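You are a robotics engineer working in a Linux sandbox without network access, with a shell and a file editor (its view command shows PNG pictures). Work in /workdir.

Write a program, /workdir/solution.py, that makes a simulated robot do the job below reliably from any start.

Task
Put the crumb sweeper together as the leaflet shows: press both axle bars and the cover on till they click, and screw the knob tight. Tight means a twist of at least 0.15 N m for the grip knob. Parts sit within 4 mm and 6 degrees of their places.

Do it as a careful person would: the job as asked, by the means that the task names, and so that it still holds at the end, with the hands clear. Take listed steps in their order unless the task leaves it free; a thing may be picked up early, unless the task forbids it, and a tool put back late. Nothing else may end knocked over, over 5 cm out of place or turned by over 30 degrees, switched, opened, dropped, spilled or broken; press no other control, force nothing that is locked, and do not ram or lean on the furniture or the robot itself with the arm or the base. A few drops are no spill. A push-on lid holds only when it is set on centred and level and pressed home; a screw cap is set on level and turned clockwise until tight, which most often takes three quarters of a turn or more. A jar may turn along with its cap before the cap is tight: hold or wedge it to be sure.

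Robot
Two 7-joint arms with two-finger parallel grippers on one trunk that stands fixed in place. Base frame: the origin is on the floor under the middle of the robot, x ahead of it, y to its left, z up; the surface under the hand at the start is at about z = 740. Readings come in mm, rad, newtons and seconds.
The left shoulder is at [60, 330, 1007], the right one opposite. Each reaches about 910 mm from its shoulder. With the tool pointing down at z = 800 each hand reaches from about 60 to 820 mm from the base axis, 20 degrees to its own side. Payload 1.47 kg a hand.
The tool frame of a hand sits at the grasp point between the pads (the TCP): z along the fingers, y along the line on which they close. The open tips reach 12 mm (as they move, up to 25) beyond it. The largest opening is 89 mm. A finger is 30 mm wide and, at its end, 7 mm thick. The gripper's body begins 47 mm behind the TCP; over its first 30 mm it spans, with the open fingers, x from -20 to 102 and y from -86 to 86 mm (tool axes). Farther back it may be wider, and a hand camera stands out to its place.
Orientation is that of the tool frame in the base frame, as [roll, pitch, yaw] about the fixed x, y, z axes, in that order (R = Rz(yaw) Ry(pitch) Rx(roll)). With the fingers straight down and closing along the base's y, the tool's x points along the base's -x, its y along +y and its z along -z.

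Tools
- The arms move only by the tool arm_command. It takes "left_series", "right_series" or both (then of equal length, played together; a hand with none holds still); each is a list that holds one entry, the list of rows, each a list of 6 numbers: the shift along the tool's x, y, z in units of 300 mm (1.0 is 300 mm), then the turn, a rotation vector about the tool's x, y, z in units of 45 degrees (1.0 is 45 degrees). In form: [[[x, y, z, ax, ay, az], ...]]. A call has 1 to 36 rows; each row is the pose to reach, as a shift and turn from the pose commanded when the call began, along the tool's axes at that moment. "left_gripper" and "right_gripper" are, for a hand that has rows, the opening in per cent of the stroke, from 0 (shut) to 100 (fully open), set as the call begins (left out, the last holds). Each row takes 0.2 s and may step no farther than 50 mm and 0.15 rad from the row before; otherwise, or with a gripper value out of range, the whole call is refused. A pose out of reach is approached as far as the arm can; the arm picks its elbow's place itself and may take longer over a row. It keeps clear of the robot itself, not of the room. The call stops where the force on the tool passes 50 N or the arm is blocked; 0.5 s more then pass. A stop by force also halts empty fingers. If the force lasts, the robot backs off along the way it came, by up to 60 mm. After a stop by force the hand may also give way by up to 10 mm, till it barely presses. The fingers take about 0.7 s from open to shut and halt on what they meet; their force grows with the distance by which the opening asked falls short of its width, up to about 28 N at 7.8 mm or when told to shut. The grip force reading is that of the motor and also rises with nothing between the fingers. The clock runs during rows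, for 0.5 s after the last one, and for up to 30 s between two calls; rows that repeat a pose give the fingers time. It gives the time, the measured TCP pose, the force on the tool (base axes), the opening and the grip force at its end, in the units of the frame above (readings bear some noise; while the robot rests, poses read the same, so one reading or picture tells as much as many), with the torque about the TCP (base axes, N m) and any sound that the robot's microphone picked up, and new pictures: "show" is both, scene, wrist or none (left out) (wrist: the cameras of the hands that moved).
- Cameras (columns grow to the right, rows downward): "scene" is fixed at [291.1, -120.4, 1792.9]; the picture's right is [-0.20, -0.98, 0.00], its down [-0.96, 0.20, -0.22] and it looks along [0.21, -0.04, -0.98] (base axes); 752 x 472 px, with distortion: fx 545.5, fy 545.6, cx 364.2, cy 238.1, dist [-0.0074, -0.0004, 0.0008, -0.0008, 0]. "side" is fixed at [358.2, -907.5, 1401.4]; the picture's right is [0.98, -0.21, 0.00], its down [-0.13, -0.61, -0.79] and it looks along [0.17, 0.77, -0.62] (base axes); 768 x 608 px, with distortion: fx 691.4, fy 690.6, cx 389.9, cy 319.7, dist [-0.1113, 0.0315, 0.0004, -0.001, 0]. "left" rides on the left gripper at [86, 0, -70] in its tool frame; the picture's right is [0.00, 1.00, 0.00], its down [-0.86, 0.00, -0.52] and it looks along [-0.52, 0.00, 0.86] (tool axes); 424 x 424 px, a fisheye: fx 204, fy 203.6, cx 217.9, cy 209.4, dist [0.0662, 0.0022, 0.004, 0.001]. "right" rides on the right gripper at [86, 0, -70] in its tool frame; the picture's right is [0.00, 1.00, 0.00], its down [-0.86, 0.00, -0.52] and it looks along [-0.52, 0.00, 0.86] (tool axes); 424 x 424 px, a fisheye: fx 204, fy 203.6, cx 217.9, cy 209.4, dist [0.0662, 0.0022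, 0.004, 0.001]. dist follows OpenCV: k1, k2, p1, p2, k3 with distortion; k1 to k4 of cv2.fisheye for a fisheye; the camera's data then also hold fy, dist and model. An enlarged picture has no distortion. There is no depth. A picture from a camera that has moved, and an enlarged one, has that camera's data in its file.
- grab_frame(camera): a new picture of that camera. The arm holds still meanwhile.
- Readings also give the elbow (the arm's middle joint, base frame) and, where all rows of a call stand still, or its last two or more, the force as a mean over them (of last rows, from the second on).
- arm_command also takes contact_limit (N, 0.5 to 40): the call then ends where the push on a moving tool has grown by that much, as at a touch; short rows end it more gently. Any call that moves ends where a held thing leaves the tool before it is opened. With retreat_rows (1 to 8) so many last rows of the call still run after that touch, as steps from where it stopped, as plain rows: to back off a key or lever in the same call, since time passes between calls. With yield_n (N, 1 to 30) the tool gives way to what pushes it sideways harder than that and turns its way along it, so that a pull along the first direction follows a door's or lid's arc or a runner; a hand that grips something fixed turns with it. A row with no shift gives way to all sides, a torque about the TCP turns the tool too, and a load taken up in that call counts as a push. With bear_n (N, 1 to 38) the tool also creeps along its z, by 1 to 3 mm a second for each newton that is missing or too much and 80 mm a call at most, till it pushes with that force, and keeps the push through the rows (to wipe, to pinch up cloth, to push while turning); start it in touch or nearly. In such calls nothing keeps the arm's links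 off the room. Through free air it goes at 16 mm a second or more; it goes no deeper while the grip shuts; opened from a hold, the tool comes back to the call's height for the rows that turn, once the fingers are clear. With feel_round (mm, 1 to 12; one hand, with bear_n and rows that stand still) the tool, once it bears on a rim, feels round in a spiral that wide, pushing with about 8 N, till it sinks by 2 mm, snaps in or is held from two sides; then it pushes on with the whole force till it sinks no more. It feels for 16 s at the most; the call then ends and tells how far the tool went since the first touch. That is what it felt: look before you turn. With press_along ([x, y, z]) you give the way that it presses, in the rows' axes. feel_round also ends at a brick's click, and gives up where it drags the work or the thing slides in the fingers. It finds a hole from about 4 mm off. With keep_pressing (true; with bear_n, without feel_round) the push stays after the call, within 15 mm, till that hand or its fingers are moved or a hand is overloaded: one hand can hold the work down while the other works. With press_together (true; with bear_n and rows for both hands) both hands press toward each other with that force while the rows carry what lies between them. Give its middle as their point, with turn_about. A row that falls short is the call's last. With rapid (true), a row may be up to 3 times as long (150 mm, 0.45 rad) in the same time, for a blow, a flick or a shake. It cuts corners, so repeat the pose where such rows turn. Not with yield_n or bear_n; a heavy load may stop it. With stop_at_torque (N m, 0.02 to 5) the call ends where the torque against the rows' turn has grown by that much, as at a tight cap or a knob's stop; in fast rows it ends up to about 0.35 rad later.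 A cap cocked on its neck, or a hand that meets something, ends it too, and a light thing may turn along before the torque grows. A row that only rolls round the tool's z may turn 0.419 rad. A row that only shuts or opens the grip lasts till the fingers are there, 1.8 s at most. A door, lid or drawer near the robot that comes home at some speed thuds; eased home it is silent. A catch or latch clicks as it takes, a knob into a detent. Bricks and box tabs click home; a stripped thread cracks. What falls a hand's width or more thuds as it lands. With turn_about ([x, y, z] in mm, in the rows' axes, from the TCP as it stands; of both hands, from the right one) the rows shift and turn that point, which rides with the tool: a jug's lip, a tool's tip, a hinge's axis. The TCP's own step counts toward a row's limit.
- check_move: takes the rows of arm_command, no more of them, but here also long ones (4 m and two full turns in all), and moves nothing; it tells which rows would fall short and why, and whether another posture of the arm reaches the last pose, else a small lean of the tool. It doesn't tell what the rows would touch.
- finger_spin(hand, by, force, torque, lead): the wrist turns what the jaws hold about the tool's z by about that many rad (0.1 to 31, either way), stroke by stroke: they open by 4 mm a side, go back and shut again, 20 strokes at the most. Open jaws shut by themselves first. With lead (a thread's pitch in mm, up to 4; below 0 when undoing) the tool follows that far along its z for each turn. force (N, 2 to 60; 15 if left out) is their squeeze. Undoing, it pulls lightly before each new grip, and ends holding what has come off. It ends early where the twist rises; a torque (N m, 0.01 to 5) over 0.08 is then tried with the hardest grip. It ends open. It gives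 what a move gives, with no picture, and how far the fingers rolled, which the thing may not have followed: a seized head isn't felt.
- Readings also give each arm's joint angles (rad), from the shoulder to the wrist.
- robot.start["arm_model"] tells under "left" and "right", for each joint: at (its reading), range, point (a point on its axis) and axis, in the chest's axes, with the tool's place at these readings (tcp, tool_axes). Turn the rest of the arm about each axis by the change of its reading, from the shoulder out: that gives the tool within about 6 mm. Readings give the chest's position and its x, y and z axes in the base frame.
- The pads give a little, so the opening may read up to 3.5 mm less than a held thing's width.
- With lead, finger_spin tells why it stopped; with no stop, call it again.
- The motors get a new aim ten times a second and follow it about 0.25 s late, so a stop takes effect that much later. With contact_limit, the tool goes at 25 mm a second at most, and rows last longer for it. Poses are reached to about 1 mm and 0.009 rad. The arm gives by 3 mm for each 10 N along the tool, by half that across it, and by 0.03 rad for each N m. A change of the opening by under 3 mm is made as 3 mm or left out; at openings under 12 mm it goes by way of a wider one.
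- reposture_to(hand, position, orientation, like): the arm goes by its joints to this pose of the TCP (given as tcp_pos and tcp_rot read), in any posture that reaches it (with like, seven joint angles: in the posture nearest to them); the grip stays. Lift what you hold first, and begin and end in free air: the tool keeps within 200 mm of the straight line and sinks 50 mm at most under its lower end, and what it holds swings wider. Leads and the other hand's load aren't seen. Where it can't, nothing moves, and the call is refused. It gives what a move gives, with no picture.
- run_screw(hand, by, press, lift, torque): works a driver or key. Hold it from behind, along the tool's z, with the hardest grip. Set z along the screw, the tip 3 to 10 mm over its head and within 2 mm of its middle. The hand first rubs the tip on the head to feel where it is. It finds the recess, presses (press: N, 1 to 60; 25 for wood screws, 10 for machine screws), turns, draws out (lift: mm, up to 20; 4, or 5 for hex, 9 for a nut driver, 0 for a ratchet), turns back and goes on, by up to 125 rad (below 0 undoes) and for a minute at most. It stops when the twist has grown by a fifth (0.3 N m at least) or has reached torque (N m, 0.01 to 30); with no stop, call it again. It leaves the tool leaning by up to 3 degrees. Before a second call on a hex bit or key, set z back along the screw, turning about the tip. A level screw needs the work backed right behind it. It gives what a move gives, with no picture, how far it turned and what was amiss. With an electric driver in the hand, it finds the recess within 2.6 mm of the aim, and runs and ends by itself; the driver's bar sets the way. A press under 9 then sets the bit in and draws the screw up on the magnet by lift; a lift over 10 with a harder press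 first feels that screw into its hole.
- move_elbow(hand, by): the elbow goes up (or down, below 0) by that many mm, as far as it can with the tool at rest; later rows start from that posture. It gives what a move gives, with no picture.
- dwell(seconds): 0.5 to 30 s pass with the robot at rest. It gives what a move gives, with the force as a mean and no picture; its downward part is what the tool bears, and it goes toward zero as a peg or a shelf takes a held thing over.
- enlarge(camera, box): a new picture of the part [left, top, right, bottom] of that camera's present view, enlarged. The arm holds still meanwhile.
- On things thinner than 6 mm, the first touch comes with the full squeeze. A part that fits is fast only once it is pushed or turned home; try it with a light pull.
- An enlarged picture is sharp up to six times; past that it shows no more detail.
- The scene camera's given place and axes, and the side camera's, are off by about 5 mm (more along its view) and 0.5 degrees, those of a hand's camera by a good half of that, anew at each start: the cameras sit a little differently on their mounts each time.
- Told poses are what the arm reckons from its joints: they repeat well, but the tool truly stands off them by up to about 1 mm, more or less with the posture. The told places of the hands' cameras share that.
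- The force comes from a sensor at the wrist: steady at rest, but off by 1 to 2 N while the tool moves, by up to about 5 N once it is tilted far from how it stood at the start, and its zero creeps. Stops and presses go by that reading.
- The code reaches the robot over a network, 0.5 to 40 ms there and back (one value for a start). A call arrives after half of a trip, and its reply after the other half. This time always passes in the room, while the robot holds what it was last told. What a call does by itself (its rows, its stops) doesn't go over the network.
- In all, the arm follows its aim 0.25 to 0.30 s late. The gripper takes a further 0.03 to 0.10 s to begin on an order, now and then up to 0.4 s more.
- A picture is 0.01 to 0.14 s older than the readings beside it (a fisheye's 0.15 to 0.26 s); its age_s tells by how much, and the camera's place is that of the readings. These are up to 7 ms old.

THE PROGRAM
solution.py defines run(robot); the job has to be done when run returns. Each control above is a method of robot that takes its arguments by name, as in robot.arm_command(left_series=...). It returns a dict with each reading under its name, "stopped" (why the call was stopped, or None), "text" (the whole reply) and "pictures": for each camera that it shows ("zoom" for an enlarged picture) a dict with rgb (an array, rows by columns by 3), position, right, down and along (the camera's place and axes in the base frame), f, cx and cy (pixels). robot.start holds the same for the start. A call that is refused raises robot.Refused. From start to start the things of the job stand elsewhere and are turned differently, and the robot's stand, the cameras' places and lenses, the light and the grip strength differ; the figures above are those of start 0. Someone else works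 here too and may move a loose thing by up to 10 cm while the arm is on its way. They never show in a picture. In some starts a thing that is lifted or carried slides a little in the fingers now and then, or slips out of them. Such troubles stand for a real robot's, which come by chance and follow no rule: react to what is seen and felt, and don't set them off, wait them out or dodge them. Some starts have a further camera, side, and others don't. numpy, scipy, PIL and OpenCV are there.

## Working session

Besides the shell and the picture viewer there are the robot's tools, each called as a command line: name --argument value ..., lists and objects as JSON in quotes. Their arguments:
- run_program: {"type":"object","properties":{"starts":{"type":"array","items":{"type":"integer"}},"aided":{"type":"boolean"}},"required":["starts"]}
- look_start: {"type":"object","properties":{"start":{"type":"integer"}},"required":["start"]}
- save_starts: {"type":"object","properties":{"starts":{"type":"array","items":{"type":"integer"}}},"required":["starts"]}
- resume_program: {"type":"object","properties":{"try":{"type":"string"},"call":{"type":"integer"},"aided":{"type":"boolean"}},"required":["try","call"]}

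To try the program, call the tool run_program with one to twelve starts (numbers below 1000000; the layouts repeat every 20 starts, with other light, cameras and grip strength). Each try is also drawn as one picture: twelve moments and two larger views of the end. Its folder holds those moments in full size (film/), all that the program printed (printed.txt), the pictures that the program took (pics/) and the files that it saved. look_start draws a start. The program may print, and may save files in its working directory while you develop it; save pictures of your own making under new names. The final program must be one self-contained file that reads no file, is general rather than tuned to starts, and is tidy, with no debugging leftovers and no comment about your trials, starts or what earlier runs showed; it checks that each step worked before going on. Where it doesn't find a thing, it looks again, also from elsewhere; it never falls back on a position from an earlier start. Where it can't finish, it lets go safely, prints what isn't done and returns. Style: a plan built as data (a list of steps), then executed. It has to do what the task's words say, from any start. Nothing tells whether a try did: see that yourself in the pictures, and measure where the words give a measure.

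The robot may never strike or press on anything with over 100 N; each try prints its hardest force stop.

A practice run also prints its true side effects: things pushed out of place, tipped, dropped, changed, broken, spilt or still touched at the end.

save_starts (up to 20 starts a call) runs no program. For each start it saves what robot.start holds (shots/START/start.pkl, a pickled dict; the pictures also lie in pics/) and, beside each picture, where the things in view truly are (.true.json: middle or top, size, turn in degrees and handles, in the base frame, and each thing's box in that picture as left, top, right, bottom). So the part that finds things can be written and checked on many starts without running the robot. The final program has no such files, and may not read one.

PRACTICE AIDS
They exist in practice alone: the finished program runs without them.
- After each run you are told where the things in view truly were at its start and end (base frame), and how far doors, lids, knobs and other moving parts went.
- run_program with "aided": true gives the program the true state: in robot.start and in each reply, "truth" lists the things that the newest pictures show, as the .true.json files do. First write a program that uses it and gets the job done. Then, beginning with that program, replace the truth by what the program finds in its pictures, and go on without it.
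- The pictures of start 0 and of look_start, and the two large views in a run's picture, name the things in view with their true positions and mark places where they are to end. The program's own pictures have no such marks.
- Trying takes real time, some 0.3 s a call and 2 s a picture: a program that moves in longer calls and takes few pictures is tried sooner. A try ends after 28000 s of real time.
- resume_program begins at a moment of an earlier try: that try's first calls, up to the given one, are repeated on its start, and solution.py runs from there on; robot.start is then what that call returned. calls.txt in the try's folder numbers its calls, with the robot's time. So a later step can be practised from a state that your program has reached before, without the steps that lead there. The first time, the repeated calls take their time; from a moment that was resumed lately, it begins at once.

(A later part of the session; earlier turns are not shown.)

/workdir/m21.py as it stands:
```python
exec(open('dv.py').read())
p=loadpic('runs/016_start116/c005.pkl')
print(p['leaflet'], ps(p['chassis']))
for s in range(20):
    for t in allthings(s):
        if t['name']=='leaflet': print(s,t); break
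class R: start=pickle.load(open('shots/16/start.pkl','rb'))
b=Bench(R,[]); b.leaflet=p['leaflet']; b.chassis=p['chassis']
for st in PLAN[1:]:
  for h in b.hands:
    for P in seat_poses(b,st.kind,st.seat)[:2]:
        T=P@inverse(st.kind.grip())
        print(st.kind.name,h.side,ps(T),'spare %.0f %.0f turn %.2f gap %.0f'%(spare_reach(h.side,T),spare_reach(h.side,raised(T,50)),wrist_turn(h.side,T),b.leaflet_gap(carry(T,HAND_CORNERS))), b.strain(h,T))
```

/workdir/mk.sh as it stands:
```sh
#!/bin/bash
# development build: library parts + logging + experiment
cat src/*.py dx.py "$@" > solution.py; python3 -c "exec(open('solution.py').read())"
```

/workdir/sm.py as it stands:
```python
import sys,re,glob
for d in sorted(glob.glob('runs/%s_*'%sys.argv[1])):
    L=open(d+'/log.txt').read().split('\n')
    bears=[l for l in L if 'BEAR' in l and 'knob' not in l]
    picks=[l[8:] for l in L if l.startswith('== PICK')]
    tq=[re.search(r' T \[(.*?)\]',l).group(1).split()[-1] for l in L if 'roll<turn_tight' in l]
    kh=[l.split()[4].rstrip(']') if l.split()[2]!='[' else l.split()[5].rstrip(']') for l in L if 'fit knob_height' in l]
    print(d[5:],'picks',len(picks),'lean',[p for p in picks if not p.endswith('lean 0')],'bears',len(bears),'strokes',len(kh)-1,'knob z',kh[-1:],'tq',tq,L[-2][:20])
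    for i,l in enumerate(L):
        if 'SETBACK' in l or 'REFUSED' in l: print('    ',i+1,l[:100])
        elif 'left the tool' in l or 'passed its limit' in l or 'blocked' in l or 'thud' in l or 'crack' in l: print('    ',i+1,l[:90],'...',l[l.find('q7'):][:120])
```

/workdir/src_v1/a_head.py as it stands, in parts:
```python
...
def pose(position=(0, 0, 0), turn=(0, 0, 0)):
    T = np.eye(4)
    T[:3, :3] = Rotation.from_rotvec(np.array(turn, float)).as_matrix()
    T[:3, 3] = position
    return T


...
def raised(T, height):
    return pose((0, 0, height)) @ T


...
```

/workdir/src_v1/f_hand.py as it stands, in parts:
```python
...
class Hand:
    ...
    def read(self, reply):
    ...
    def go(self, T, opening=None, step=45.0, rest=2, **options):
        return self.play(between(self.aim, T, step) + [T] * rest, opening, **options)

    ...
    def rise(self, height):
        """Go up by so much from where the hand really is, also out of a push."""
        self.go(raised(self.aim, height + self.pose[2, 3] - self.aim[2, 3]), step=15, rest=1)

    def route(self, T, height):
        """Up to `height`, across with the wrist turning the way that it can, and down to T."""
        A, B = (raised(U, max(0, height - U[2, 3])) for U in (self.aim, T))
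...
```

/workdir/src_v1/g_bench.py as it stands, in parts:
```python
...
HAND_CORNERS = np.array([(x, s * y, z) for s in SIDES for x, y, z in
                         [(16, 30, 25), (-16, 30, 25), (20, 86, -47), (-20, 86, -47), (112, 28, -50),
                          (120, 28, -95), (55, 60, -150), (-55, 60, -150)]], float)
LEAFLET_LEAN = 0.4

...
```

View /workdir/v/a.png

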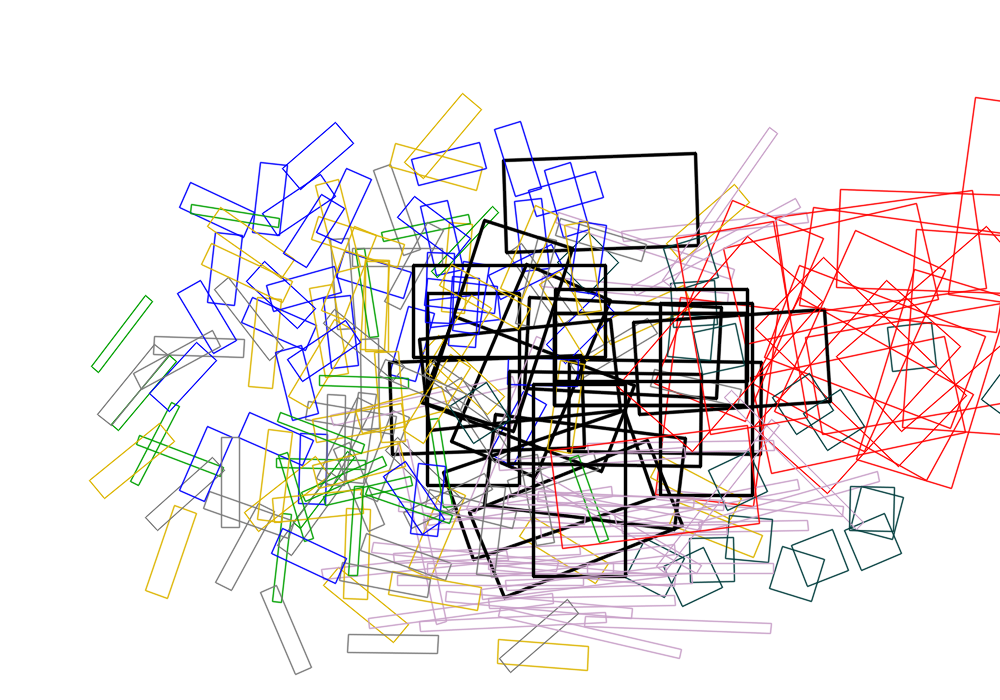

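```bash
cd /workdir && sed -i 's/^LEAFLET_LEAN = 0.4/LEAFLET_LEAN = 0.55/; s/(20, 86, -47), (-20, 86, -47)/(20, 73, -47), (-20, 73, -47)/' src/g_bench.py && python3 m21.py | grep -A1 -m8 "653\." | head; python3 sm.py 014 | cut -c1-230; python3 sm.py 016 | grep -v "no hand gets" | cut -c1-230
```

```text
wheel axle left [653.26 -12.46 769.74] yaw -108.49 tilt 0.01 spare 40 37 turn -1.37 gap 22 84.34928078887008
wheel axle left [653.26 -12.46 769.74] yaw 71.51 tilt 0.01 spare 40 37 turn 1.77 gap 22 94.44761759850584
wheel axle right [653.26 -12.46 769.74] yaw -108.49 tilt 0.01 spare 52 49 turn -2.38 gap 22 102.7883150676191
wheel axle right [653.26 -12.46 769.74] yaw 71.51 tilt 0.01 spare 52 49 turn 0.76 gap 22 61.86628484556476
brush roller left [562.21 17.98 772.84] yaw -108.49 tilt 0.01 spare 134 130 turn -1.34 gap 114 14.310990497093966
014_start100 picks 11 lean [] bears 13 strokes 12 knob z ['47.68'] tq [] END real 1022 s
     416 #251 360s bear<_bear<press_home r [500.50 -153.30 798.60] yaw -0.57 tilt 0.15 F [ 0.1 -0.2 ... q7 0.68 heard: snap stops so far: 1, the hardest at 50 N STOP row 8 (the force on the tool passed its limit at 50 N (the
014_start102 picks 11 lean [] bears 17 strokes 12 knob z ['48.14'] tq [] END real 1062 s
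     460 #278 390s rise<press_home<run r [497.30 11.00 822.20] yaw 3.09 tilt 0.03 F [-0.4  1.2  0.9 ... q7 0.36 STOP row 4 (the held thing left the tool; the commanded pose is now the measured one
014_start103 picks 12 lean ['brush roller left lean 0.3'] bears 13 strokes 15 knob z ['48.12'] tq [] END real 1043 s
     438 #266 381s rise<press_home<run r [533.70 -27.20 822.10] yaw 66.00 tilt 0.15 F [-0.5 -0.2 -0 ... q7 -0.23 STOP row 4 (the held thing left the tool; the commanded pose is now the measured one
     540 REFUSED arm_command row 1 steps farther than a row can; nothing moved
     571 REFUSED arm_command row 1 steps farther than a row can; nothing moved
     615 REFUSED arm_command row 1 steps farther than a row can; nothing moved
014_start104 picks 12 lean [] bears 15 strokes -1 knob z [] tq [] END real 1029 s
     13 SETBACK the wheel axle is not where it was
     168 SETBACK the comb is not where it was
     454 SETBACK the cover does not click
     473 SETBACK the chassis is not to be seen
     492 SETBACK the chassis is not to be seen
     511 SETBACK the chassis is not to be seen
     530 SETBACK the chassis is not to be seen
     549 SETBACK the chassis is not to be seen
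     568 SETBACK the chassis is not to be seen
014_start105 picks 12 lean [] bears 10 strokes 12 knob z ['48.26'] tq [] END real 1030 s
     58 #35 72s travel<convey<put_in r [473.00 -125.70 819.80] yaw 62.91 tilt 0.27 F [0.2 0.4 0.1] ... q7 -0.66 STOP row 7 (the held thing left the tool; the commanded pose is now the measured one
     59 SETBACK the wheel axle is not in the fingers
     407 #247 370s rise<press_home<run r [545.10 -148.00 824.90] yaw -0.40 tilt 0.03 F [ 0.3  0.3 - ... q7 0.17 STOP row 4 (the held thing left the tool; the commanded pose is now the measured one
014_start106 picks 11 lean [] bears 11 strokes 12 knob z ['48.51'] tq [] END real 961 s
     399 #240 330s rise<press_home<run r [381.80 -77.00 819.70] yaw 22.92 tilt 0.09 F [-0.3  0.   1 ... q7 0.28 STOP row 3 (the held thing left the tool; the commanded pose is now the measured one
014_start107 picks 13 lean ['crumb pan left lean 0.15'] bears 10 strokes 15 knob z ['48.23'] tq [] END real 992 s
     122 SETBACK the brush roller is not where it was
     416 #252 349s rise<press_home<run r [516.80 22.20 820.40] yaw 89.78 tilt 0.27 F [ 0.  -0.1  0. ... q7 -0.98 STOP row 4 (the held thing left the tool; the commanded pose is now the measured one
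     493 REFUSED arm_command row 1 steps farther than a row can; nothing moved
     524 REFUSED arm_command row 1 steps farther than a row can; nothing moved
     592 REFUSED arm_command row 1 steps farther than a row can; nothing moved
014_start108 picks 14 lean ['crumb pan left lean 0.15'] bears 19 strokes 14 knob z ['48.59'] tq [] END real 1173 s
     159 SETBACK the comb is not where it was
     338 SETBACK the crumb pan does not go into its place
     540 #329 460s rise<press_home<run r [550.60 -122.50 825.70] yaw -4.64 tilt 0.02 F [-0.3 -0.1 - ... q7 0.33 STOP row 4 (the held thing left the tool; the commanded pose is now the measured one
     643 REFUSED arm_command row 1 steps farther than a row can; nothing moved
     698 REFUSED arm_command row 1 steps farther than a row can; nothing moved
016_start101 picks 11 lean [] bears 10 strokes 10 knob z ['48.16'] tq ['0.2', '0.26'] END real 1104 s
     388 #235 326s rise<press_home<run r [419.60 -47.70 821.90] yaw 19.19 tilt 0.09 F [-0.3 -0.3 -0 ... q7 0.29 STOP row 4 (the held thing left the tool; the commanded pose is now the measured one
016_start109 picks 12 lean [] bears 10 strokes 10 knob z ['47.72'] tq ['0.26'] END real 1080 s
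     269 SETBACK the axle bar is not where it was
     402 #244 353s rise<press_home<run r [431.20 -86.30 819.10] yaw -7.22 tilt 0.09 F [-0.6 -0.1 -0 ... q7 0.74 STOP row 3 (the held thing left the tool; the commanded pose is now the measured one
016_start110 picks 14 lean ['brush roller left lean 0.15'] bears 10 strokes 10 knob z ['48.10'] tq ['0.21', '0.24'] END real 1177 s
     460 #286 428s rise<press_home<run r [702.30 -99.00 818.30] yaw 2.29 tilt 0.12 F [0.2 0.  0. ]  ... q7 0.31 STOP row 4 (the held thing left the tool; the commanded pose is now the measured one
016_start111 picks 11 lean [] bears 10 strokes 10 knob z ['48.23'] tq ['0.26'] END real 1124 s
     392 #239 353s rise<press_home<run r [504.20 -206.90 818.30] yaw 91.21 tilt 0.03 F [ 0.1  0.1 - ... q7 -1.03 STOP row 3 (the held thing left the tool; the commanded pose is now the measured one
016_start112 picks 13 lean ['crumb pan right lean 0.3'] bears 11 strokes 10 knob z ['47.97'] tq ['0.23', '0.24'] END real 1161 s
     444 #273 387s rise<press_home<run r [542.30 -232.40 820.10] yaw 5.10 tilt 0.12 F [-0.3  0.3 -0 ... q7 -0.38 STOP row 3 (the held thing left the tool; the commanded pose is now the measured one
016_start113 picks 11 lean [] bears 10 strokes 10 knob z ['48.12'] tq ['0.27'] END real 1063 s
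     393 #240 333s rise<press_home<run r [526.50 -24.70 816.20] yaw 7.79 tilt 0.12 F [-0.3 -0.3  0. ... q7 0.39 STOP row 3 (the held thing left the tool; the commanded pose is now the measured one
016_start114 picks 12 lean [] bears 10 strokes 10 knob z ['48.12'] tq ['0.21', '0.28'] END real 1080 s
     118 SETBACK the brush roller is not where it was
     398 #242 350s rise<press_home<run r [545.90 -150.60 819.80] yaw -0.46 tilt 0.09 F [-0.3  0.3 - ... q7 0.26 STOP row 4 (the held thing left the tool; the commanded pose is now the measured one
016_start115 picks 11 lean [] bears 11 strokes 10 knob z ['48.15'] tq ['0.22', '0.28'] END real 1080 s
     404 #246 341s rise<press_home<run r [485.80 -102.10 823.60] yaw -1.32 tilt 0.21 F [ 0.  -0.4 - ... q7 0.49 STOP row 4 (the held thing left the tool; the commanded pose is now the measured one
016_start116 picks 19 lean [] bears 1 strokes -1 knob z [] tq [] END real 764 s
016_start117 picks 12 lean [] bears 10 strokes 10 knob z ['48.48'] tq ['0.25'] END real 1190 s
     360 #218 313s pick<pick<fetch r [630.50 -404.80 808.00] yaw -8.02 tilt 0.11 F [-0.4  0.4  2.1] ... q7 0.01 STOP row 4 (the held thing left the tool; the commanded pose is now the measured one
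     361 SETBACK the cover is not in the fingers
     362 #219 314s rise<free_hand<run r [630.80 -405.00 837.30] yaw -8.02 tilt 0.11 F [ 0.   0.3 -0 ... q7 0.01 STOP row 3 (the held thing left the tool; the commanded pose is now the measured one
     407 #248 362s bear<_bear<press_home r [426.40 -79.00 799.00] yaw 90.93 tilt 0.03 F [-0.1  0.2  ... q7 -0.87 heard: snap STOP row 3 (the held thing left the tool; the commanded pose is now the measured one
016_start118 picks 12 lean [] bears 10 strokes 10 knob z ['48.01'] tq ['0.28'] END real 1154 s
     230 SETBACK the crumb pan is not where it was
     400 #243 342s rise<press_home<run r [594.90 -9.60 818.50] yaw 0.57 tilt 0.09 F [-0.6  0.3  0.  ... q7 0.28 STOP row 4 (the held thing left the tool; the commanded pose is now the measured one
016_start119 picks 12 lean ['crumb pan left lean 0.15'] bears 15 strokes 10 knob z ['48.53'] tq ['0.25', '0.29'] END real 1136 s
     461 #281 388s rise<press_home<run r [573.90 -144.40 813.50] yaw 0.63 tilt 0.31 F [ 0.  -0.3 -0 ... q7 0.15 STOP row 3 (the held thing left the tool; the commanded pose is now the measured one
```

```bash
cd /workdir && python3 - <<'EOF'
import re
p='src/f_hand.py'; s=open(p).read()
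s=s.replace('''        """Go up by so much from where the hand really is, also out of a push."""
        self.go(raised(self.aim, height + self.pose[2, 3] - self.aim[2, 3]), step=15, rest=1)
''','''        """Go up by so much from where the hand really is, also out of a push."""
        goal = raised(self.aim, height + self.pose[2, 3] - self.aim[2, 3])
        if "left the tool" in str(self.go(goal, step=15, rest=1)):
            self.go(goal, step=15, rest=1)
''')
open(p,'w').write(s)
p='sm.py'; s=open(p).read()
s=s.replace("elif 'left the tool' in l or","elif ('left the tool' in l and 'press_home' not in l) or")
open(p,'w').write(s)
EOF
./mk.sh; sed -n 50,62p runs/014_start105/log.txt | cut -c1-260; sed -n 352,366p runs/016_start117/log.txt | cut -c1-260
```

```text
      fit sight [424.48 -52.42 748.95] yaw 107.80 tilt 0.01 sup 0.95 n 177
#30 66s pick<pick<fetch r [423.40 -52.50 786.90] yaw 107.72 tilt 0.09 F [0.1 0.1 0.1] T [-0.02  0.03  0.01] o 27.7 q7 -1.21
#31 68s lower<pick<pick r [423.40 -52.10 769.80] yaw 107.72 tilt 0.09 F [0.2 0.  0.2] T [0.   0.03 0.01] o 27.7 q7 -1.20
#32 69s grip<pick<pick r [423.40 -52.10 769.70] yaw 107.72 tilt 0.03 F [0.2 0.  0.2] T [0.   0.03 0.01] o 9.5 q7 -1.20
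#33 70s pick<pick<fetch r [423.40 -52.20 789.60] yaw 107.72 tilt 0.03 F [ 0.1  0.2 -0.3] T [-0.02  0.03  0.  ] o 9.5 q7 -1.21
#34 pic right look<pick<pick
      fit measure_held [-0.76 -0.02 -0.13] yaw -0.04 tilt 0.00 sup 0.90 n 104
      fit measure_held [-1.28 -0.02 -0.97] yaw -0.05 tilt 0.03 sup 0.90 n 103
#35 72s travel<convey<put_in r [473.00 -125.70 819.80] yaw 62.91 tilt 0.27 F [0.2 0.4 0.1] T [-0.06  0.03  0.01] o 0.0 q7 -0.66 STOP row 7 (the held thing left the tool; the commanded pose is now the measured one
SETBACK the wheel axle is not in the fingers
#36 73s rise<free_hand<run r [472.40 -126.10 849.90] yaw 63.03 tilt 0.19 F [ 0.3  0.  -0.1] T [0.   0.04 0.01] o 0.0 q7 -0.65
#37 78s travel<survey<_survey r [379.40 -520.30 999.70] yaw -60.22 tilt 0.15 F [0.2 0.3 0. ] T [-0.05  0.03 -0.01] o 0.0 q7 0.64
#38 pic scene survey<_survey<fetch
#212 pic right look<sight<pick
      fit sight [630.38 -404.82 740.27] yaw -98.07 tilt 0.04 sup 0.82 n 387
#213 307s pick<pick<fetch r [630.20 -404.60 818.20] yaw -8.02 tilt 0.11 F [-0.3  0.2 -0.1] T [-0.03 -0.05  0.  ] o 50.7 q7 0.01
#214 pic right look<sight<pick
      fit sight [630.33 -405.26 740.02] yaw -98.28 tilt 0.03 sup 0.84 n 427
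#215 308s pick<pick<fetch r [630.90 -404.90 814.80] yaw -8.02 tilt 0.11 F [-0.2  0.4 -0.1] T [-0.06 -0.04 -0.01] o 50.7 q7 0.01
#216 310s lower<pick<pick r [630.70 -405.10 786.10] yaw -8.02 tilt 0.11 F [-0.3  0.5  0. ] T [-0.08 -0.05  0.  ] o 50.7 q7 0.01
#217 311s grip<pick<pick r [630.70 -405.20 786.30] yaw -8.08 tilt 0.11 F [0.  0.3 0.4] T [ 0.09  0.01 -0.02] o 34.0 q7 0.01
#218 313s pick<pick<fetch r [630.50 -404.80 808.00] yaw -8.02 tilt 0.11 F [-0.4  0.4  2.1] T [-0.04 -0.03 -0.01] o 0.0 q7 0.01 STOP row 4 (the held thing left the tool; the commanded pose is now the measured one
SETBACK the cover is not in the fingers
#219 314s rise<free_hand<run r [630.80 -405.00 837.30] yaw -8.02 tilt 0.11 F [ 0.   0.3 -0.5] T [-0.05 -0.02 -0.01] o 0.0 q7 0.01 STOP row 3 (the held thing left the tool; the commanded pose is now the measured one
#220 317s travel<survey<_survey r [379.90 -520.40 1000.30] yaw -60.10 tilt 0.02 F [-0.1  0.2 -0.3] T [-0.05 -0.02  0.  ] o 0.0 q7 0.57
#221 pic scene survey<_survey<fetch
SURVEY [428.20 -82.99 740.00] yaw 0.47 tilt 0.00 [('cover', 633, -407), ('knob', 555, -220)]
== PICK cover right lean 0
```

run_program --starts '[136,120,121,122,123,124,125,126,127,128,129,130]'

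```text
start 136: the program ran to its end; ended at 568 s after 367 calls; force stops 0; side effects: none; picture: runs/017_start136/film.png
truly, at the start (base frame, mm): sweeper chassis middle [574.0, 1.0, 754.0], turned 162.0 degrees; wheel axle middle [264.0, -39.0, 749.0], turned 41.0 degrees; brush roller middle [503.0, 110.0, 752.0], turned -86.0 degrees; crumb pan middle [436.0, 294.0, 752.0], turned -113.0 degrees; wheel axle middle [540.0, 323.0, 749.0], turned 28.0 degrees; brush roller middle [657.0, 249.0, 752.0], turned -35.0 degrees; crumb pan middle [400.0, 72.0, 752.0], turned -96.0 degrees; brush comb middle [369.0, 144.0, 751.0], turned -94.0 degrees; axle bar middle [331.0, -20.0, 745.0], turned -90.0 degrees; axle bar middle [392.0, -110.0, 745.0], turned -101.0 degrees; sweeper cover middle [556.0, -220.0, 762.0], turned 139.0 degrees; grip knob middle [358.0, -373.0, 757.0], turned 23.0 degrees; leaflet middle [802.0, -90.0, 873.0], turned -89.0 degrees
truly, at the end (base frame, mm): sweeper chassis middle [584.0, -1.0, 754.0], turned 162.0 degrees; wheel axle middle [510.0, 23.0, 749.0], turned -18.0 degrees; brush roller middle [565.0, 5.0, 752.0], turned 162.0 degrees; crumb pan middle [537.0, 14.0, 755.0], turned 162.0 degrees; wheel axle middle [658.0, -25.0, 749.0], turned -18.0 degrees; brush roller middle [602.0, -6.0, 752.0], turned 162.0 degrees; crumb pan middle [631.0, -16.0, 755.0], turned 162.0 degrees; brush comb middle [584.0, -1.0, 758.0], turned 162.0 degrees; axle bar middle [571.0, -40.0, 765.0], turned -18.0 degrees; axle bar middle [597.0, 38.0, 765.0], turned -18.0 degrees; sweeper cover middle [584.0, -1.0, 778.0], turned 162.0 degrees; grip knob middle [584.0, -1.0, 806.0], turned 54.0 degrees; white dish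 middle [535.0, 745.0, 748.0], turned -90.0 degrees; toothpick pot middle [330.0, 815.0, 770.0], turned -90.0 degrees; tasting cup middle [305.0, -840.0, 757.0], turned -90.0 degrees; funnel lid middle [395.0, -850.0, 748.0], turned -90.0 degrees
cover: the cover is not where it was

start 120: the program ran to its end; ended at 561 s after 389 calls; force stops 0; side effects: none; picture: runs/017_start120/film.png
truly, at the start (base frame, mm): sweeper chassis middle [493.0, -165.0, 754.0], turned -91.0 degrees; wheel axle middle [690.0, 103.0, 749.0], turned -71.0 degrees; brush roller middle [585.0, -147.0, 752.0], turned 24.0 degrees; crumb pan middle [665.0, -32.0, 752.0], turned 97.0 degrees; wheel axle middle [425.0, 76.0, 749.0], turned 136.0 degrees; brush roller middle [350.0, -64.0, 752.0], turned 148.0 degrees; crumb pan middle [471.0, -18.0, 752.0], turned 61.0 degrees; brush comb middle [436.0, 179.0, 751.0], turned 179.0 degrees; axle bar middle [397.0, -250.0, 745.0], turned -95.0 degrees; axle bar middle [673.0, -215.0, 745.0], turned -84.0 degrees; sweeper cover middle [571.0, -444.0, 762.0], turned 131.0 degrees; grip knob middle [332.0, -155.0, 757.0], turned 62.0 degrees
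truly, at the end (base frame, mm): sweeper chassis middle [500.0, -158.0, 754.0], turned -88.0 degrees; wheel axle middle [502.0, -235.0, 749.0], turned -88.0 degrees; brush roller middle [499.0, -178.0, 752.0], turned 92.0 degrees; crumb pan middle [501.0, -208.0, 755.0], turned 92.0 degrees; wheel axle middle [497.0, -81.0, 749.0], turned 92.0 degrees; brush roller middle [498.0, -140.0, 752.0], turned 92.0 degrees; crumb pan middle [498.0, -110.0, 755.0], turned 93.0 degrees; brush comb middle [499.0, -159.0, 758.0], turned 92.0 degrees; axle bar middle [459.0, -160.0, 765.0], turned -88.0 degrees; axle bar middle [541.0, -157.0, 765.0], turned -88.0 degrees; sweeper cover middle [500.0, -158.0, 778.0], turned 92.0 degrees; grip knob middle [500.0, -158.0, 806.0], turned 26.0 degrees; toothpick pot middle [380.0, 665.0, 770.0], turned -90.0 degrees; white dish middle [585.0, 595.0, 748.0], turned -90.0 degrees; vinegar cruet middle [510.0, 745.0, 783.0], turned -90.0 degrees
wheel axle: the wheel axle is not where it was

start 121: the program ran to its end; ended at 645 s after 450 calls; force stops 0; side effects: none; picture: runs/017_start121/film.png
truly, at the start (base frame, mm): sweeper chassis middle [415.0, -49.0, 754.0], turned -71.0 degrees; wheel axle middle [458.0, 155.0, 749.0], turned 63.0 degrees; brush roller middle [295.0, 134.0, 752.0], turned -39.0 degrees; crumb pan middle [556.0, 88.0, 752.0], turned 75.0 degrees; wheel axle middle [551.0, -114.0, 749.0], turned 31.0 degrees; brush roller middle [245.0, -43.0, 752.0], turned -4.0 degrees; crumb pan middle [576.0, 221.0, 752.0], turned -24.0 degrees; brush comb middle [342.0, 218.0, 751.0], turned -96.0 degrees; axle bar middle [610.0, -135.0, 745.0], turned 85.0 degrees; axle bar middle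 [295.0, -39.0, 745.0], turned -95.0 degrees; sweeper cover middle [513.0, -357.0, 762.0], turned -42.0 degrees; grip knob middle [342.0, -320.0, 757.0], turned -69.0 degrees; leaflet middle [787.0, -132.0, 873.0], turned -91.0 degrees
truly, at the end (base frame, mm): sweeper chassis middle [422.0, -43.0, 754.0], turned -72.0 degrees; wheel axle middle [398.0, 30.0, 749.0], turned 108.0 degrees; brush roller middle [427.0, -62.0, 752.0], turned 108.0 degrees; crumb pan middle [407.0, 3.0, 755.0], turned 108.0 degrees; wheel axle middle [446.0, -117.0, 749.0], turned 108.0 degrees; brush roller middle [415.0, -25.0, 752.0], turned 108.0 degrees; crumb pan middle [437.0, -91.0, 755.0], turned -72.0 degrees; brush comb middle [421.0, -44.0, 758.0], turned -72.0 degrees; axle bar middle [460.0, -30.0, 765.0], turned 108.0 degrees; axle bar middle [383.0, -56.0, 765.0], turned -72.0 degrees; sweeper cover middle [422.0, -43.0, 778.0], turned -72.0 degrees; grip knob middle [422.0, -43.0, 806.0], turned -49.0 degrees; toothpick pot middle [330.0, 765.0, 770.0], turned -90.0 degrees; white dish middle [535.0, 695.0, 748.0], turned -90.0 degrees; soy sauce cruet middle [370.0, 850.0, 783.0], turned -90.0 degrees; vinegar cruet middle [460.0, 845.0, 783.0], turned -90.0 degrees
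brush roller: the brush roller is not where it was
comb: the comb does not go into its place

start 122: the program ran to its end; ended at 576 s after 377 calls; force stops 0; side effects: none; picture: runs/017_start122/film.png
truly, at the start (base frame, mm): sweeper chassis middle [495.0, 13.0, 754.0], turned -88.0 degrees; wheel axle middle [615.0, -41.0, 749.0], turned -54.0 degrees; brush roller middle [348.0, 329.0, 752.0], turned -109.0 degrees; crumb pan middle [631.0, 275.0, 752.0], turned -97.0 degrees; wheel axle middle [353.0, 255.0, 749.0], turned -118.0 degrees; brush roller middle [632.0, 43.0, 752.0], turned 85.0 degrees; crumb pan middle [461.0, 224.0, 752.0], turned -24.0 degrees; brush comb middle [444.0, 320.0, 751.0], turned 159.0 degrees; axle bar middle [289.0, 39.0, 745.0], turned -82.0 degrees; axle bar middle [343.0, 35.0, 745.0], turned -96.0 degrees; sweeper cover middle [498.0, -217.0, 762.0], turned 173.0 degrees; grip knob middle [323.0, -193.0, 757.0], turned -155.0 degrees; leaflet middle [802.0, 39.0, 873.0], turned -93.0 degrees
truly, at the end (base frame, mm): sweeper chassis middle [504.0, 12.0, 754.0], turned -86.0 degrees; wheel axle middle [509.0, -65.0, 749.0], turned 94.0 degrees; brush roller middle [503.0, 31.0, 752.0], turned -86.0 degrees; crumb pan middle [507.0, -38.0, 755.0], turned -86.0 degrees; wheel axle middle [499.0, 89.0, 749.0], turned -86.0 degrees; brush roller middle [505.0, -7.0, 752.0], turned -86.0 degrees; crumb pan middle [501.0, 62.0, 755.0], turned -86.0 degrees; brush comb middle [504.0, 12.0, 758.0], turned 94.0 degrees; axle bar middle [463.0, 10.0, 765.0], turned -86.0 degrees; axle bar middle [545.0, 15.0, 765.0], turned -86.0 degrees; sweeper cover middle [504.0, 12.0, 778.0], turned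 94.0 degrees; grip knob middle [504.0, 12.0, 806.0], turned -140.0 degrees; tasting cup middle [355.0, -790.0, 757.0], turned -90.0 degrees; funnel lid middle [445.0, -800.0, 748.0], turned -90.0 degrees; tasting cup middle [355.0, -865.0, 757.0], turned -90.0 degrees; white dish middle [585.0, 795.0, 748.0], turned -90.0 degrees
crumb pan: the crumb pan is not in the fingers

start 123: the program ran to its end; ended at 577 s after 388 calls; force stops 0; side effects: none; picture: runs/017_start123/film.png
truly, at the start (base frame, mm): sweeper chassis middle [529.0, -31.0, 754.0], turned -23.0 degrees; wheel axle middle [444.0, 115.0, 749.0], turned -111.0 degrees; brush roller middle [406.0, 213.0, 752.0], turned 38.0 degrees; crumb pan middle [701.0, 230.0, 752.0], turned 83.0 degrees; wheel axle middle [553.0, 301.0, 749.0], turned 178.0 degrees; brush roller middle [733.0, 64.0, 752.0], turned -15.0 degrees; crumb pan middle [706.0, -66.0, 752.0], turned -164.0 degrees; brush comb middle [672.0, 73.0, 751.0], turned -168.0 degrees; axle bar middle [373.0, -215.0, 745.0], turned 91.0 degrees; axle bar middle [335.0, 85.0, 745.0], turned 96.0 degrees; sweeper cover middle [553.0, -376.0, 762.0], turned 69.0 degrees; grip knob middle [595.0, -194.0, 757.0], turned 94.0 degrees
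truly, at the end (base frame, mm): sweeper chassis middle [535.0, -26.0, 754.0], turned -22.0 degrees; wheel axle middle [463.0, 3.0, 749.0], turned 158.0 degrees; brush roller middle [518.0, -18.0, 752.0], turned -22.0 degrees; crumb pan middle [489.0, -7.0, 755.0], turned -23.0 degrees; wheel axle middle [607.0, -55.0, 749.0], turned 158.0 degrees; brush roller middle [553.0, -34.0, 752.0], turned -22.0 degrees; crumb pan middle [581.0, -45.0, 755.0], turned 157.0 degrees; brush comb middle [535.0, -26.0, 758.0], turned 158.0 degrees; axle bar middle [551.0, 12.0, 765.0], turned -22.0 degrees; axle bar middle [520.0, -64.0, 765.0], turned -22.0 degrees; sweeper cover middle [535.0, -26.0, 778.0], turned 158.0 degrees; grip knob middle [535.0, -26.0, 806.0], turned 120.0 degrees; tasting cup middle [405.0, -840.0, 757.0], turned -90.0 degrees; white dish middle [635.0, 745.0, 748.0], turned -90.0 degrees; funnel lid middle [495.0, -850.0, 748.0], turned -90.0 degrees
crumb pan: the crumb pan is not where it was

start 124: the program ran to its end; ended at 563 s after 379 calls; force stops 0; side effects: none; picture: runs/017_start124/film.png
truly, at the start (base frame, mm): sweeper chassis middle [506.0, -28.0, 754.0], turned -111.0 degrees; wheel axle middle [482.0, 149.0, 749.0], turned -10.0 degrees; brush roller middle [370.0, -216.0, 752.0], turned 159.0 degrees; crumb pan middle [695.0, 201.0, 752.0], turned 34.0 degrees; wheel axle middle [385.0, 251.0, 749.0], turned -20.0 degrees; brush roller middle [557.0, 235.0, 752.0], turned 84.0 degrees; crumb pan middle [625.0, 126.0, 752.0], turned -17.0 degrees; brush comb middle [507.0, 356.0, 751.0], turned 50.0 degrees; axle bar middle [346.0, 13.0, 745.0], turned 93.0 degrees; axle bar middle [394.0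, -20.0, 745.0], turned -81.0 degrees; sweeper cover middle [495.0, -358.0, 762.0], turned 102.0 degrees; grip knob middle [637.0, -88.0, 757.0], turned 135.0 degrees; leaflet middle [834.0, -68.0, 873.0], turned -91.0 degrees
truly, at the end (base frame, mm): sweeper chassis middle [510.0, -23.0, 754.0], turned -108.0 degrees; wheel axle middle [533.0, 51.0, 749.0], turned -108.0 degrees; brush roller middle [517.0, -5.0, 752.0], turned 72.0 degrees; crumb pan middle [494.0, -70.0, 755.0], turned 72.0 degrees; wheel axle middle [486.0, -96.0, 749.0], turned -108.0 degrees; brush roller middle [503.0, -41.0, 752.0], turned -108.0 degrees; crumb pan middle [525.0, 24.0, 755.0], turned 72.0 degrees; brush comb middle [510.0, -22.0, 758.0], turned 72.0 degrees; axle bar middle [549.0, -35.0, 765.0], turned 72.0 degrees; axle bar middle [471.0, -10.0, 765.0], turned -108.0 degrees; sweeper cover middle [510.0, -23.0, 778.0], turned 72.0 degrees; grip knob middle [510.0, -23.0, 806.0], turned 126.0 degrees; tasting cup middle [405.0, -840.0, 757.0], turned -90.0 degrees; white dish middle [635.0, 745.0, 748.0], turned -90.0 degrees; funnel lid middle [495.0, -850.0, 748.0], turned -90.0 degrees
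brush roller: the brush roller is not in the fingers

start 125: the program ran to its end; ended at 574 s after 380 calls; force stops 0; side effects: none; picture: runs/017_start125/film.png
truly, at the start (base frame, mm): sweeper chassis middle [540.0, -150.0, 754.0], turned -90.0 degrees; wheel axle middle [425.0, -53.0, 749.0], turned -162.0 degrees; brush roller middle [412.0, -196.0, 752.0], turned -28.0 degrees; crumb pan middle [662.0, 58.0, 752.0], turned 103.0 degrees; wheel axle middle [616.0, 157.0, 749.0], turned -86.0 degrees; brush roller middle [368.0, 63.0, 752.0], turned 67.0 degrees; crumb pan middle [590.0, 36.0, 752.0], turned 6.0 degrees; brush comb middle [410.0, 176.0, 751.0], turned -127.0 degrees; axle bar middle [654.0, -145.0, 745.0], turned -108.0 degrees; axle bar middle [499.0, 77.0, 745.0], turned 102.0 degrees; sweeper cover middle [658.0, -438.0, 762.0], turned -92.0 degrees; grip knob middle [553.0, -412.0, 757.0], turned -174.0 degrees
truly, at the end (base frame, mm): sweeper chassis middle [546.0, -145.0, 754.0], turned -89.0 degrees; wheel axle middle [547.0, -222.0, 749.0], turned 91.0 degrees; brush roller middle [545.0, -126.0, 752.0], turned -89.0 degrees; crumb pan middle [546.0, -195.0, 755.0], turned 91.0 degrees; wheel axle middle [545.0, -68.0, 749.0], turned -89.0 degrees; brush roller middle [546.0, -164.0, 752.0], turned 91.0 degrees; crumb pan middle [545.0, -96.0, 755.0], turned -89.0 degrees; brush comb middle [546.0, -145.0, 758.0], turned 91.0 degrees; axle bar middle [587.0, -145.0, 765.0], turned -89.0 degrees; axle bar middle [505.0, -146.0, 765.0], turned 91.0 degrees; sweeper cover middle [546.0, -145.0, 778.0], turned -89.0 degrees; grip knob middle [546.0, -145.0, 806.0], turned -170.0 degrees; white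 dish middle [635.0, 645.0, 748.0], turned -90.0 degrees

start 126: the program ran to its end; ended at 575 s after 378 calls; force stops 0; side effects: none; picture: runs/017_start126/film.png
truly, at the start (base frame, mm): sweeper chassis middle [381.0, -76.0, 754.0], turned 112.0 degrees; wheel axle middle [270.0, 214.0, 749.0], turned -67.0 degrees; brush roller middle [346.0, 143.0, 752.0], turned 88.0 degrees; crumb pan middle [628.0, -26.0, 752.0], turned 26.0 degrees; wheel axle middle [462.0, 139.0, 749.0], turned 82.0 degrees; brush roller middle [525.0, 37.0, 752.0], turned 137.0 degrees; crumb pan middle [431.0, 187.0, 752.0], turned -92.0 degrees; brush comb middle [456.0, 345.0, 751.0], turned 63.0 degrees; axle bar middle [368.0, 78.0, 745.0], turned -168.0 degrees; axle bar middle [275.0, -178.0, 745.0], turned -92.0 degrees; sweeper cover middle [538.0, -361.0, 762.0], turned 46.0 degrees; grip knob middle [387.0, -377.0, 757.0], turned -105.0 degrees
truly, at the end (base frame, mm): sweeper chassis middle [386.0, -80.0, 754.0], turned 114.0 degrees; wheel axle middle [355.0, -10.0, 749.0], turned -66.0 degrees; brush roller middle [394.0, -98.0, 752.0], turned 114.0 degrees; crumb pan middle [406.0, -126.0, 755.0], turned 114.0 degrees; wheel axle middle [418.0, -150.0, 749.0], turned 114.0 degrees; brush roller middle [378.0, -63.0, 752.0], turned 114.0 degrees; crumb pan middle [366.0, -35.0, 755.0], turned -66.0 degrees; brush comb middle [386.0, -80.0, 758.0], turned 114.0 degrees; axle bar middle [424.0, -63.0, 765.0], turned 114.0 degrees; axle bar middle [349.0, -97.0, 765.0], turned -66.0 degrees; sweeper cover middle [386.0, -80.0, 778.0], turned 114.0 degrees; grip knob middle [386.0, -80.0, 806.0], turned -72.0 degrees; white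 dish middle [535.0, 745.0, 748.0], turned -90.0 degrees; toothpick pot middle [330.0, 815.0, 770.0], turned -90.0 degrees; tasting cup middle [305.0, -840.0, 757.0], turned -90.0 degrees; funnel lid middle [395.0, -850.0, 748.0], turned -90.0 degrees
cover: the cover is not where it was

start 127: the program ran to its end; ended at 587 s after 381 calls; force stops 0; side effects: none; picture: runs/017_start127/film.png
truly, at the start (base frame, mm): sweeper chassis middle [510.0, 26.0, 754.0], turned 180.0 degrees; wheel axle middle [386.0, 189.0, 749.0], turned -126.0 degrees; brush roller middle [593.0, 123.0, 752.0], turned -90.0 degrees; crumb pan middle [690.0, 283.0, 752.0], turned -25.0 degrees; wheel axle middle [581.0, 251.0, 749.0], turned -52.0 degrees; brush roller middle [439.0, 368.0, 752.0], turned -141.0 degrees; crumb pan middle [571.0, -81.0, 752.0], turned 45.0 degrees; brush comb middle [566.0, 378.0, 751.0], turned 53.0 degrees; axle bar middle [377.0, -17.0, 745.0], turned -89.0 degrees; axle bar middle [319.0, 10.0, 745.0], turned -90.0 degrees; sweeper cover middle [589.0, -239.0, 762.0], turned 157.0 degrees; grip knob middle [340.0, -212.0, 757.0], turned 92.0 degrees
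truly, at the end (base frame, mm): sweeper chassis middle [522.0, 28.0, 754.0], turned -179.0 degrees; wheel axle middle [599.0, 29.0, 749.0], turned -180.0 degrees; brush roller middle [541.0, 29.0, 752.0], turned -179.0 degrees; crumb pan middle [472.0, 28.0, 755.0], turned -179.0 degrees; wheel axle middle [444.0, 28.0, 749.0], turned -179.0 degrees; brush roller middle [503.0, 28.0, 752.0], turned -179.0 degrees; crumb pan middle [571.0, 28.0, 755.0], turned 1.0 degrees; brush comb middle [522.0, 28.0, 758.0], turned 1.0 degrees; axle bar middle [522.0, -13.0, 765.0], turned 1.0 degrees; axle bar middle [521.0, 69.0, 765.0], turned 1.0 degrees; sweeper cover middle [522.0, 28.0, 778.0], turned -179.0 degrees; grip knob middle [522.0, 28.0, 806.0], turned 142.0 degrees; tasting cup middle [355.0, -790.0, 757.0], turned -90.0 degrees; funnel lid middle [445.0, -800.0, 748.0], turned -90.0 degrees; filter disc middle [540.0, -805.0, 767.0], turned -90.0 degrees; toothpick pot middle [380.0, 865.0, 770.0], turned -90.0 degrees
cover: the cover is not in the fingers
grip knob: the sweeper is not where it was

start 128: the program ran to its end; ended at 544 s after 377 calls; force stops 0; side effects: none; picture: runs/017_start128/film.png
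truly, at the start (base frame, mm): sweeper chassis middle [552.0, -123.0, 754.0], turned -93.0 degrees; wheel axle middle [391.0, 29.0, 749.0], turned 166.0 degrees; brush roller middle [677.0, -208.0, 752.0], turned -139.0 degrees; crumb pan middle [700.0, -67.0, 752.0], turned 106.0 degrees; wheel axle middle [413.0, 141.0, 749.0], turned -67.0 degrees; brush roller middle [569.0, 171.0, 752.0], turned -80.0 degrees; crumb pan middle [736.0, 50.0, 752.0], turned 14.0 degrees; brush comb middle [658.0, 35.0, 751.0], turned -133.0 degrees; axle bar middle [377.0, -118.0, 745.0], turned -120.0 degrees; axle bar middle [453.0, -182.0, 745.0], turned 91.0 degrees; sweeper cover middle [531.0, -412.0, 762.0], turned -80.0 degrees; grip knob middle [361.0, -249.0, 757.0], turned -5.0 degrees
truly, at the end (base frame, mm): sweeper chassis middle [560.0, -120.0, 754.0], turned -91.0 degrees; wheel axle middle [557.0, -197.0, 749.0], turned 89.0 degrees; brush roller middle [560.0, -101.0, 752.0], turned -91.0 degrees; crumb pan middle [560.0, -71.0, 755.0], turned 89.0 degrees; wheel axle middle [561.0, -43.0, 749.0], turned -91.0 degrees; brush roller middle [559.0, -139.0, 752.0], turned -91.0 degrees; crumb pan middle [558.0, -169.0, 755.0], turned 89.0 degrees; brush comb middle [559.0, -120.0, 758.0], turned -91.0 degrees; axle bar middle [519.0, -119.0, 765.0], turned -91.0 degrees; axle bar middle [601.0, -121.0, 765.0], turned 89.0 degrees; sweeper cover middle [560.0, -120.0, 778.0], turned -91.0 degrees; grip knob middle [560.0, -120.0, 806.0], turned 45.0 degrees; toothpick pot middle [430.0, 765.0, 770.0], turned -90.0 degrees; white dish middle [635.0, 695.0, 748.0], turned -90.0 degrees; soy sauce cruet middle [470.0, 850.0, 783.0], turned -90.0 degrees; vinegar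 cruet middle [560.0, 845.0, 783.0], turned -90.0 degrees

start 129: the program ran to its end; ended at 629 s after 431 calls; force stops 0; side effects: none; picture: runs/017_start129/film.png
truly, at the start (base frame, mm): sweeper chassis middle [428.0, -85.0, 754.0], turned -97.0 degrees; wheel axle middle [406.0, 315.0, 749.0], turned -138.0 degrees; brush roller middle [584.0, -73.0, 752.0], turned -58.0 degrees; crumb pan middle [583.0, 293.0, 752.0], turned -59.0 degrees; wheel axle middle [343.0, 94.0, 749.0], turned 160.0 degrees; brush roller middle [477.0, 141.0, 752.0], turned 10.0 degrees; crumb pan middle [568.0, 159.0, 752.0], turned -83.0 degrees; brush comb middle [409.0, 132.0, 751.0], turned -167.0 degrees; axle bar middle [339.0, -83.0, 745.0], turned -83.0 degrees; axle bar middle [278.0, -13.0, 745.0], turned 92.0 degrees; sweeper cover middle [510.0, -363.0, 762.0], turned 61.0 degrees; grip knob middle [563.0, -191.0, 757.0], turned -95.0 degrees
truly, at the end (base frame, mm): sweeper chassis middle [437.0, -86.0, 754.0], turned -97.0 degrees; wheel axle middle [427.0, -163.0, 749.0], turned -97.0 degrees; brush roller middle [434.0, -105.0, 752.0], turned -97.0 degrees; crumb pan middle [430.0, -136.0, 755.0], turned -97.0 degrees; wheel axle middle [447.0, -10.0, 749.0], turned 83.0 degrees; brush roller middle [438.0, -68.0, 752.0], turned 83.0 degrees; crumb pan middle [443.0, -37.0, 755.0], turned -97.0 degrees; brush comb middle [436.0, -87.0, 758.0], turned -97.0 degrees; axle bar middle [396.0, -81.0, 765.0], turned -97.0 degrees; axle bar middle [477.0, -92.0, 765.0], turned 83.0 degrees; sweeper cover middle [437.0, -86.0, 778.0], turned 83.0 degrees; grip knob middle [437.0, -86.0, 806.0], turned -55.0 degrees; white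 dish middle [535.0, 745.0, 748.0], turned -90.0 degrees; toothpick pot middle [330.0, 815.0, 770.0], turned -90.0 degrees; tasting cup middle [305.0, -840.0, 757.0], turned -90.0 degrees; funnel lid middle [395.0, -850.0, 748.0], turned -90.0 degrees
cover: the cover is not in the fingers

start 130: the program ran to its end; ended at 648 s after 425 calls; force stops 0; side effects: none; picture: runs/017_start130/film.png
truly, at the start (base frame, mm): sweeper chassis middle [697.0, -101.0, 754.0], turned 92.0 degrees; wheel axle middle [512.0, -196.0, 749.0], turned -13.0 degrees; brush roller middle [764.0, 57.0, 752.0], turned -130.0 degrees; crumb pan middle [611.0, 196.0, 752.0], turned 15.0 degrees; wheel axle middle [634.0, 86.0, 749.0], turned -118.0 degrees; brush roller middle [490.0, 98.0, 752.0], turned -164.0 degrees; crumb pan middle [744.0, 182.0, 752.0], turned -139.0 degrees; brush comb middle [421.0, 156.0, 751.0], turned 24.0 degrees; axle bar middle [475.0, -6.0, 745.0], turned 158.0 degrees; axle bar middle [398.0, -207.0, 745.0], turned -79.0 degrees; sweeper cover middle [647.0, -381.0, 762.0], turned -82.0 degrees; grip knob middle [496.0, -303.0, 757.0], turned -57.0 degrees
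truly, at the end (base frame, mm): sweeper chassis middle [704.0, -102.0, 754.0], turned 92.0 degrees; wheel axle middle [702.0, -25.0, 749.0], turned -88.0 degrees; brush roller middle [703.0, -121.0, 752.0], turned -88.0 degrees; crumb pan middle [702.0, -53.0, 755.0], turned 92.0 degrees; wheel axle middle [705.0, -179.0, 749.0], turned -88.0 degrees; brush roller middle [703.0, -83.0, 752.0], turned 92.0 degrees; crumb pan middle [704.0, -151.0, 755.0], turned -88.0 degrees; brush comb middle [703.0, -102.0, 758.0], turned -88.0 degrees; axle bar middle [663.0, -103.0, 765.0], turned -88.0 degrees; axle bar middle [745.0, -100.0, 765.0], turned -88.0 degrees; sweeper cover middle [704.0, -102.0, 778.0], turned -88.0 degrees; grip knob middle [704.0, -102.0, 806.0], turned -50.0 degrees; white dish middle [685.0, 695.0, 748.0], turned -90.0 degrees
```

```bash
cd /workdir && python3 sm.py 017 | cut -c1-230
```

```text
017_start120 picks 13 lean ['wheel axle left lean 0.15'] bears 11 strokes 10 knob z ['47.89'] tq ['0.27'] END real 1021 s
     48 SETBACK the wheel axle is not where it was
017_start121 picks 13 lean [] bears 20 strokes 10 knob z ['48.40'] tq ['0.23', '0.28'] END real 1244 s
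     82 SETBACK the brush roller is not where it was
     238 SETBACK the comb does not go into its place
017_start122 picks 12 lean [] bears 10 strokes 10 knob z ['48.11'] tq ['0.24'] END real 1103 s
     239 #141 214s travel<convey<put_in l [541.50 59.30 831.60] yaw 0.11 tilt 0.29 F [ 0.3 -0.2 -0. ... q7 0.29 STOP row 7 (the held thing left the tool; the commanded pose is now the measured one
     240 SETBACK the crumb pan is not in the fingers
017_start123 picks 13 lean ['brush roller left lean 0.15'] bears 11 strokes 10 knob z ['48.50'] tq ['0.27'] END real 1067 s
     260 SETBACK the crumb pan is not where it was
017_start124 picks 12 lean [] bears 10 strokes 10 knob z ['48.10'] tq ['0.25'] END real 1081 s
     130 #77 124s travel<convey<put_in l [513.70 13.10 824.80] yaw -17.99 tilt 0.30 F [ 0.  -0.1  0 ... q7 0.60 STOP row 7 (the held thing left the tool; the commanded pose is now the measured one
     131 SETBACK the brush roller is not in the fingers
017_start125 picks 11 lean [] bears 12 strokes 10 knob z ['48.09'] tq ['0.25', '0.26'] END real 1131 s
017_start126 picks 12 lean [] bears 11 strokes 10 knob z ['48.16'] tq ['0.26'] END real 1073 s
     365 SETBACK the cover is not where it was
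017_start127 picks 12 lean [] bears 10 strokes 10 knob z ['47.96'] tq ['0.26'] END real 1113 s
     360 #217 310s travel<convey<put_in r [536.50 -88.80 838.40] yaw 83.08 tilt 0.45 F [ 1.2 -0.2 - ... q7 -0.87 STOP row 5 (the held thing left the tool; the commanded pose is now the measured one
     361 SETBACK the cover is not in the fingers
     486 SETBACK the sweeper is not where it was
017_start128 picks 12 lean ['crumb pan left lean 0.15'] bears 10 strokes 10 knob z ['48.29'] tq ['0.26'] END real 991 s
017_start129 picks 12 lean [] bears 18 strokes 10 knob z ['48.10'] tq ['0.24', '0.26'] END real 1177 s
     439 #266 361s pick<pick<fetch r [511.40 -363.60 805.20] yaw -29.22 tilt 0.21 F [-0.2 -0.1  0.3 ... q7 0.39 STOP row 4 (the held thing left the tool; the commanded pose is now the measured one
     440 SETBACK the cover is not in the fingers
     442 #268 364s travel<survey<_survey r [409.60 -483.80 988.40] yaw -53.11 tilt 0.29 F [-0.4 -0. ... q7 0.62 heard: thud STOP row 7 (the held thing left the tool; the commanded pose is now the measured one
017_start130 picks 14 lean ['brush roller left lean 0.15'] bears 11 strokes 10 knob z ['48.18'] tq ['0.26'] END real 1156 s
017_start136 picks 12 lean [] bears 10 strokes 10 knob z ['48.22'] tq ['0.28'] END real 1129 s
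     353 SETBACK the cover is not where it was
```

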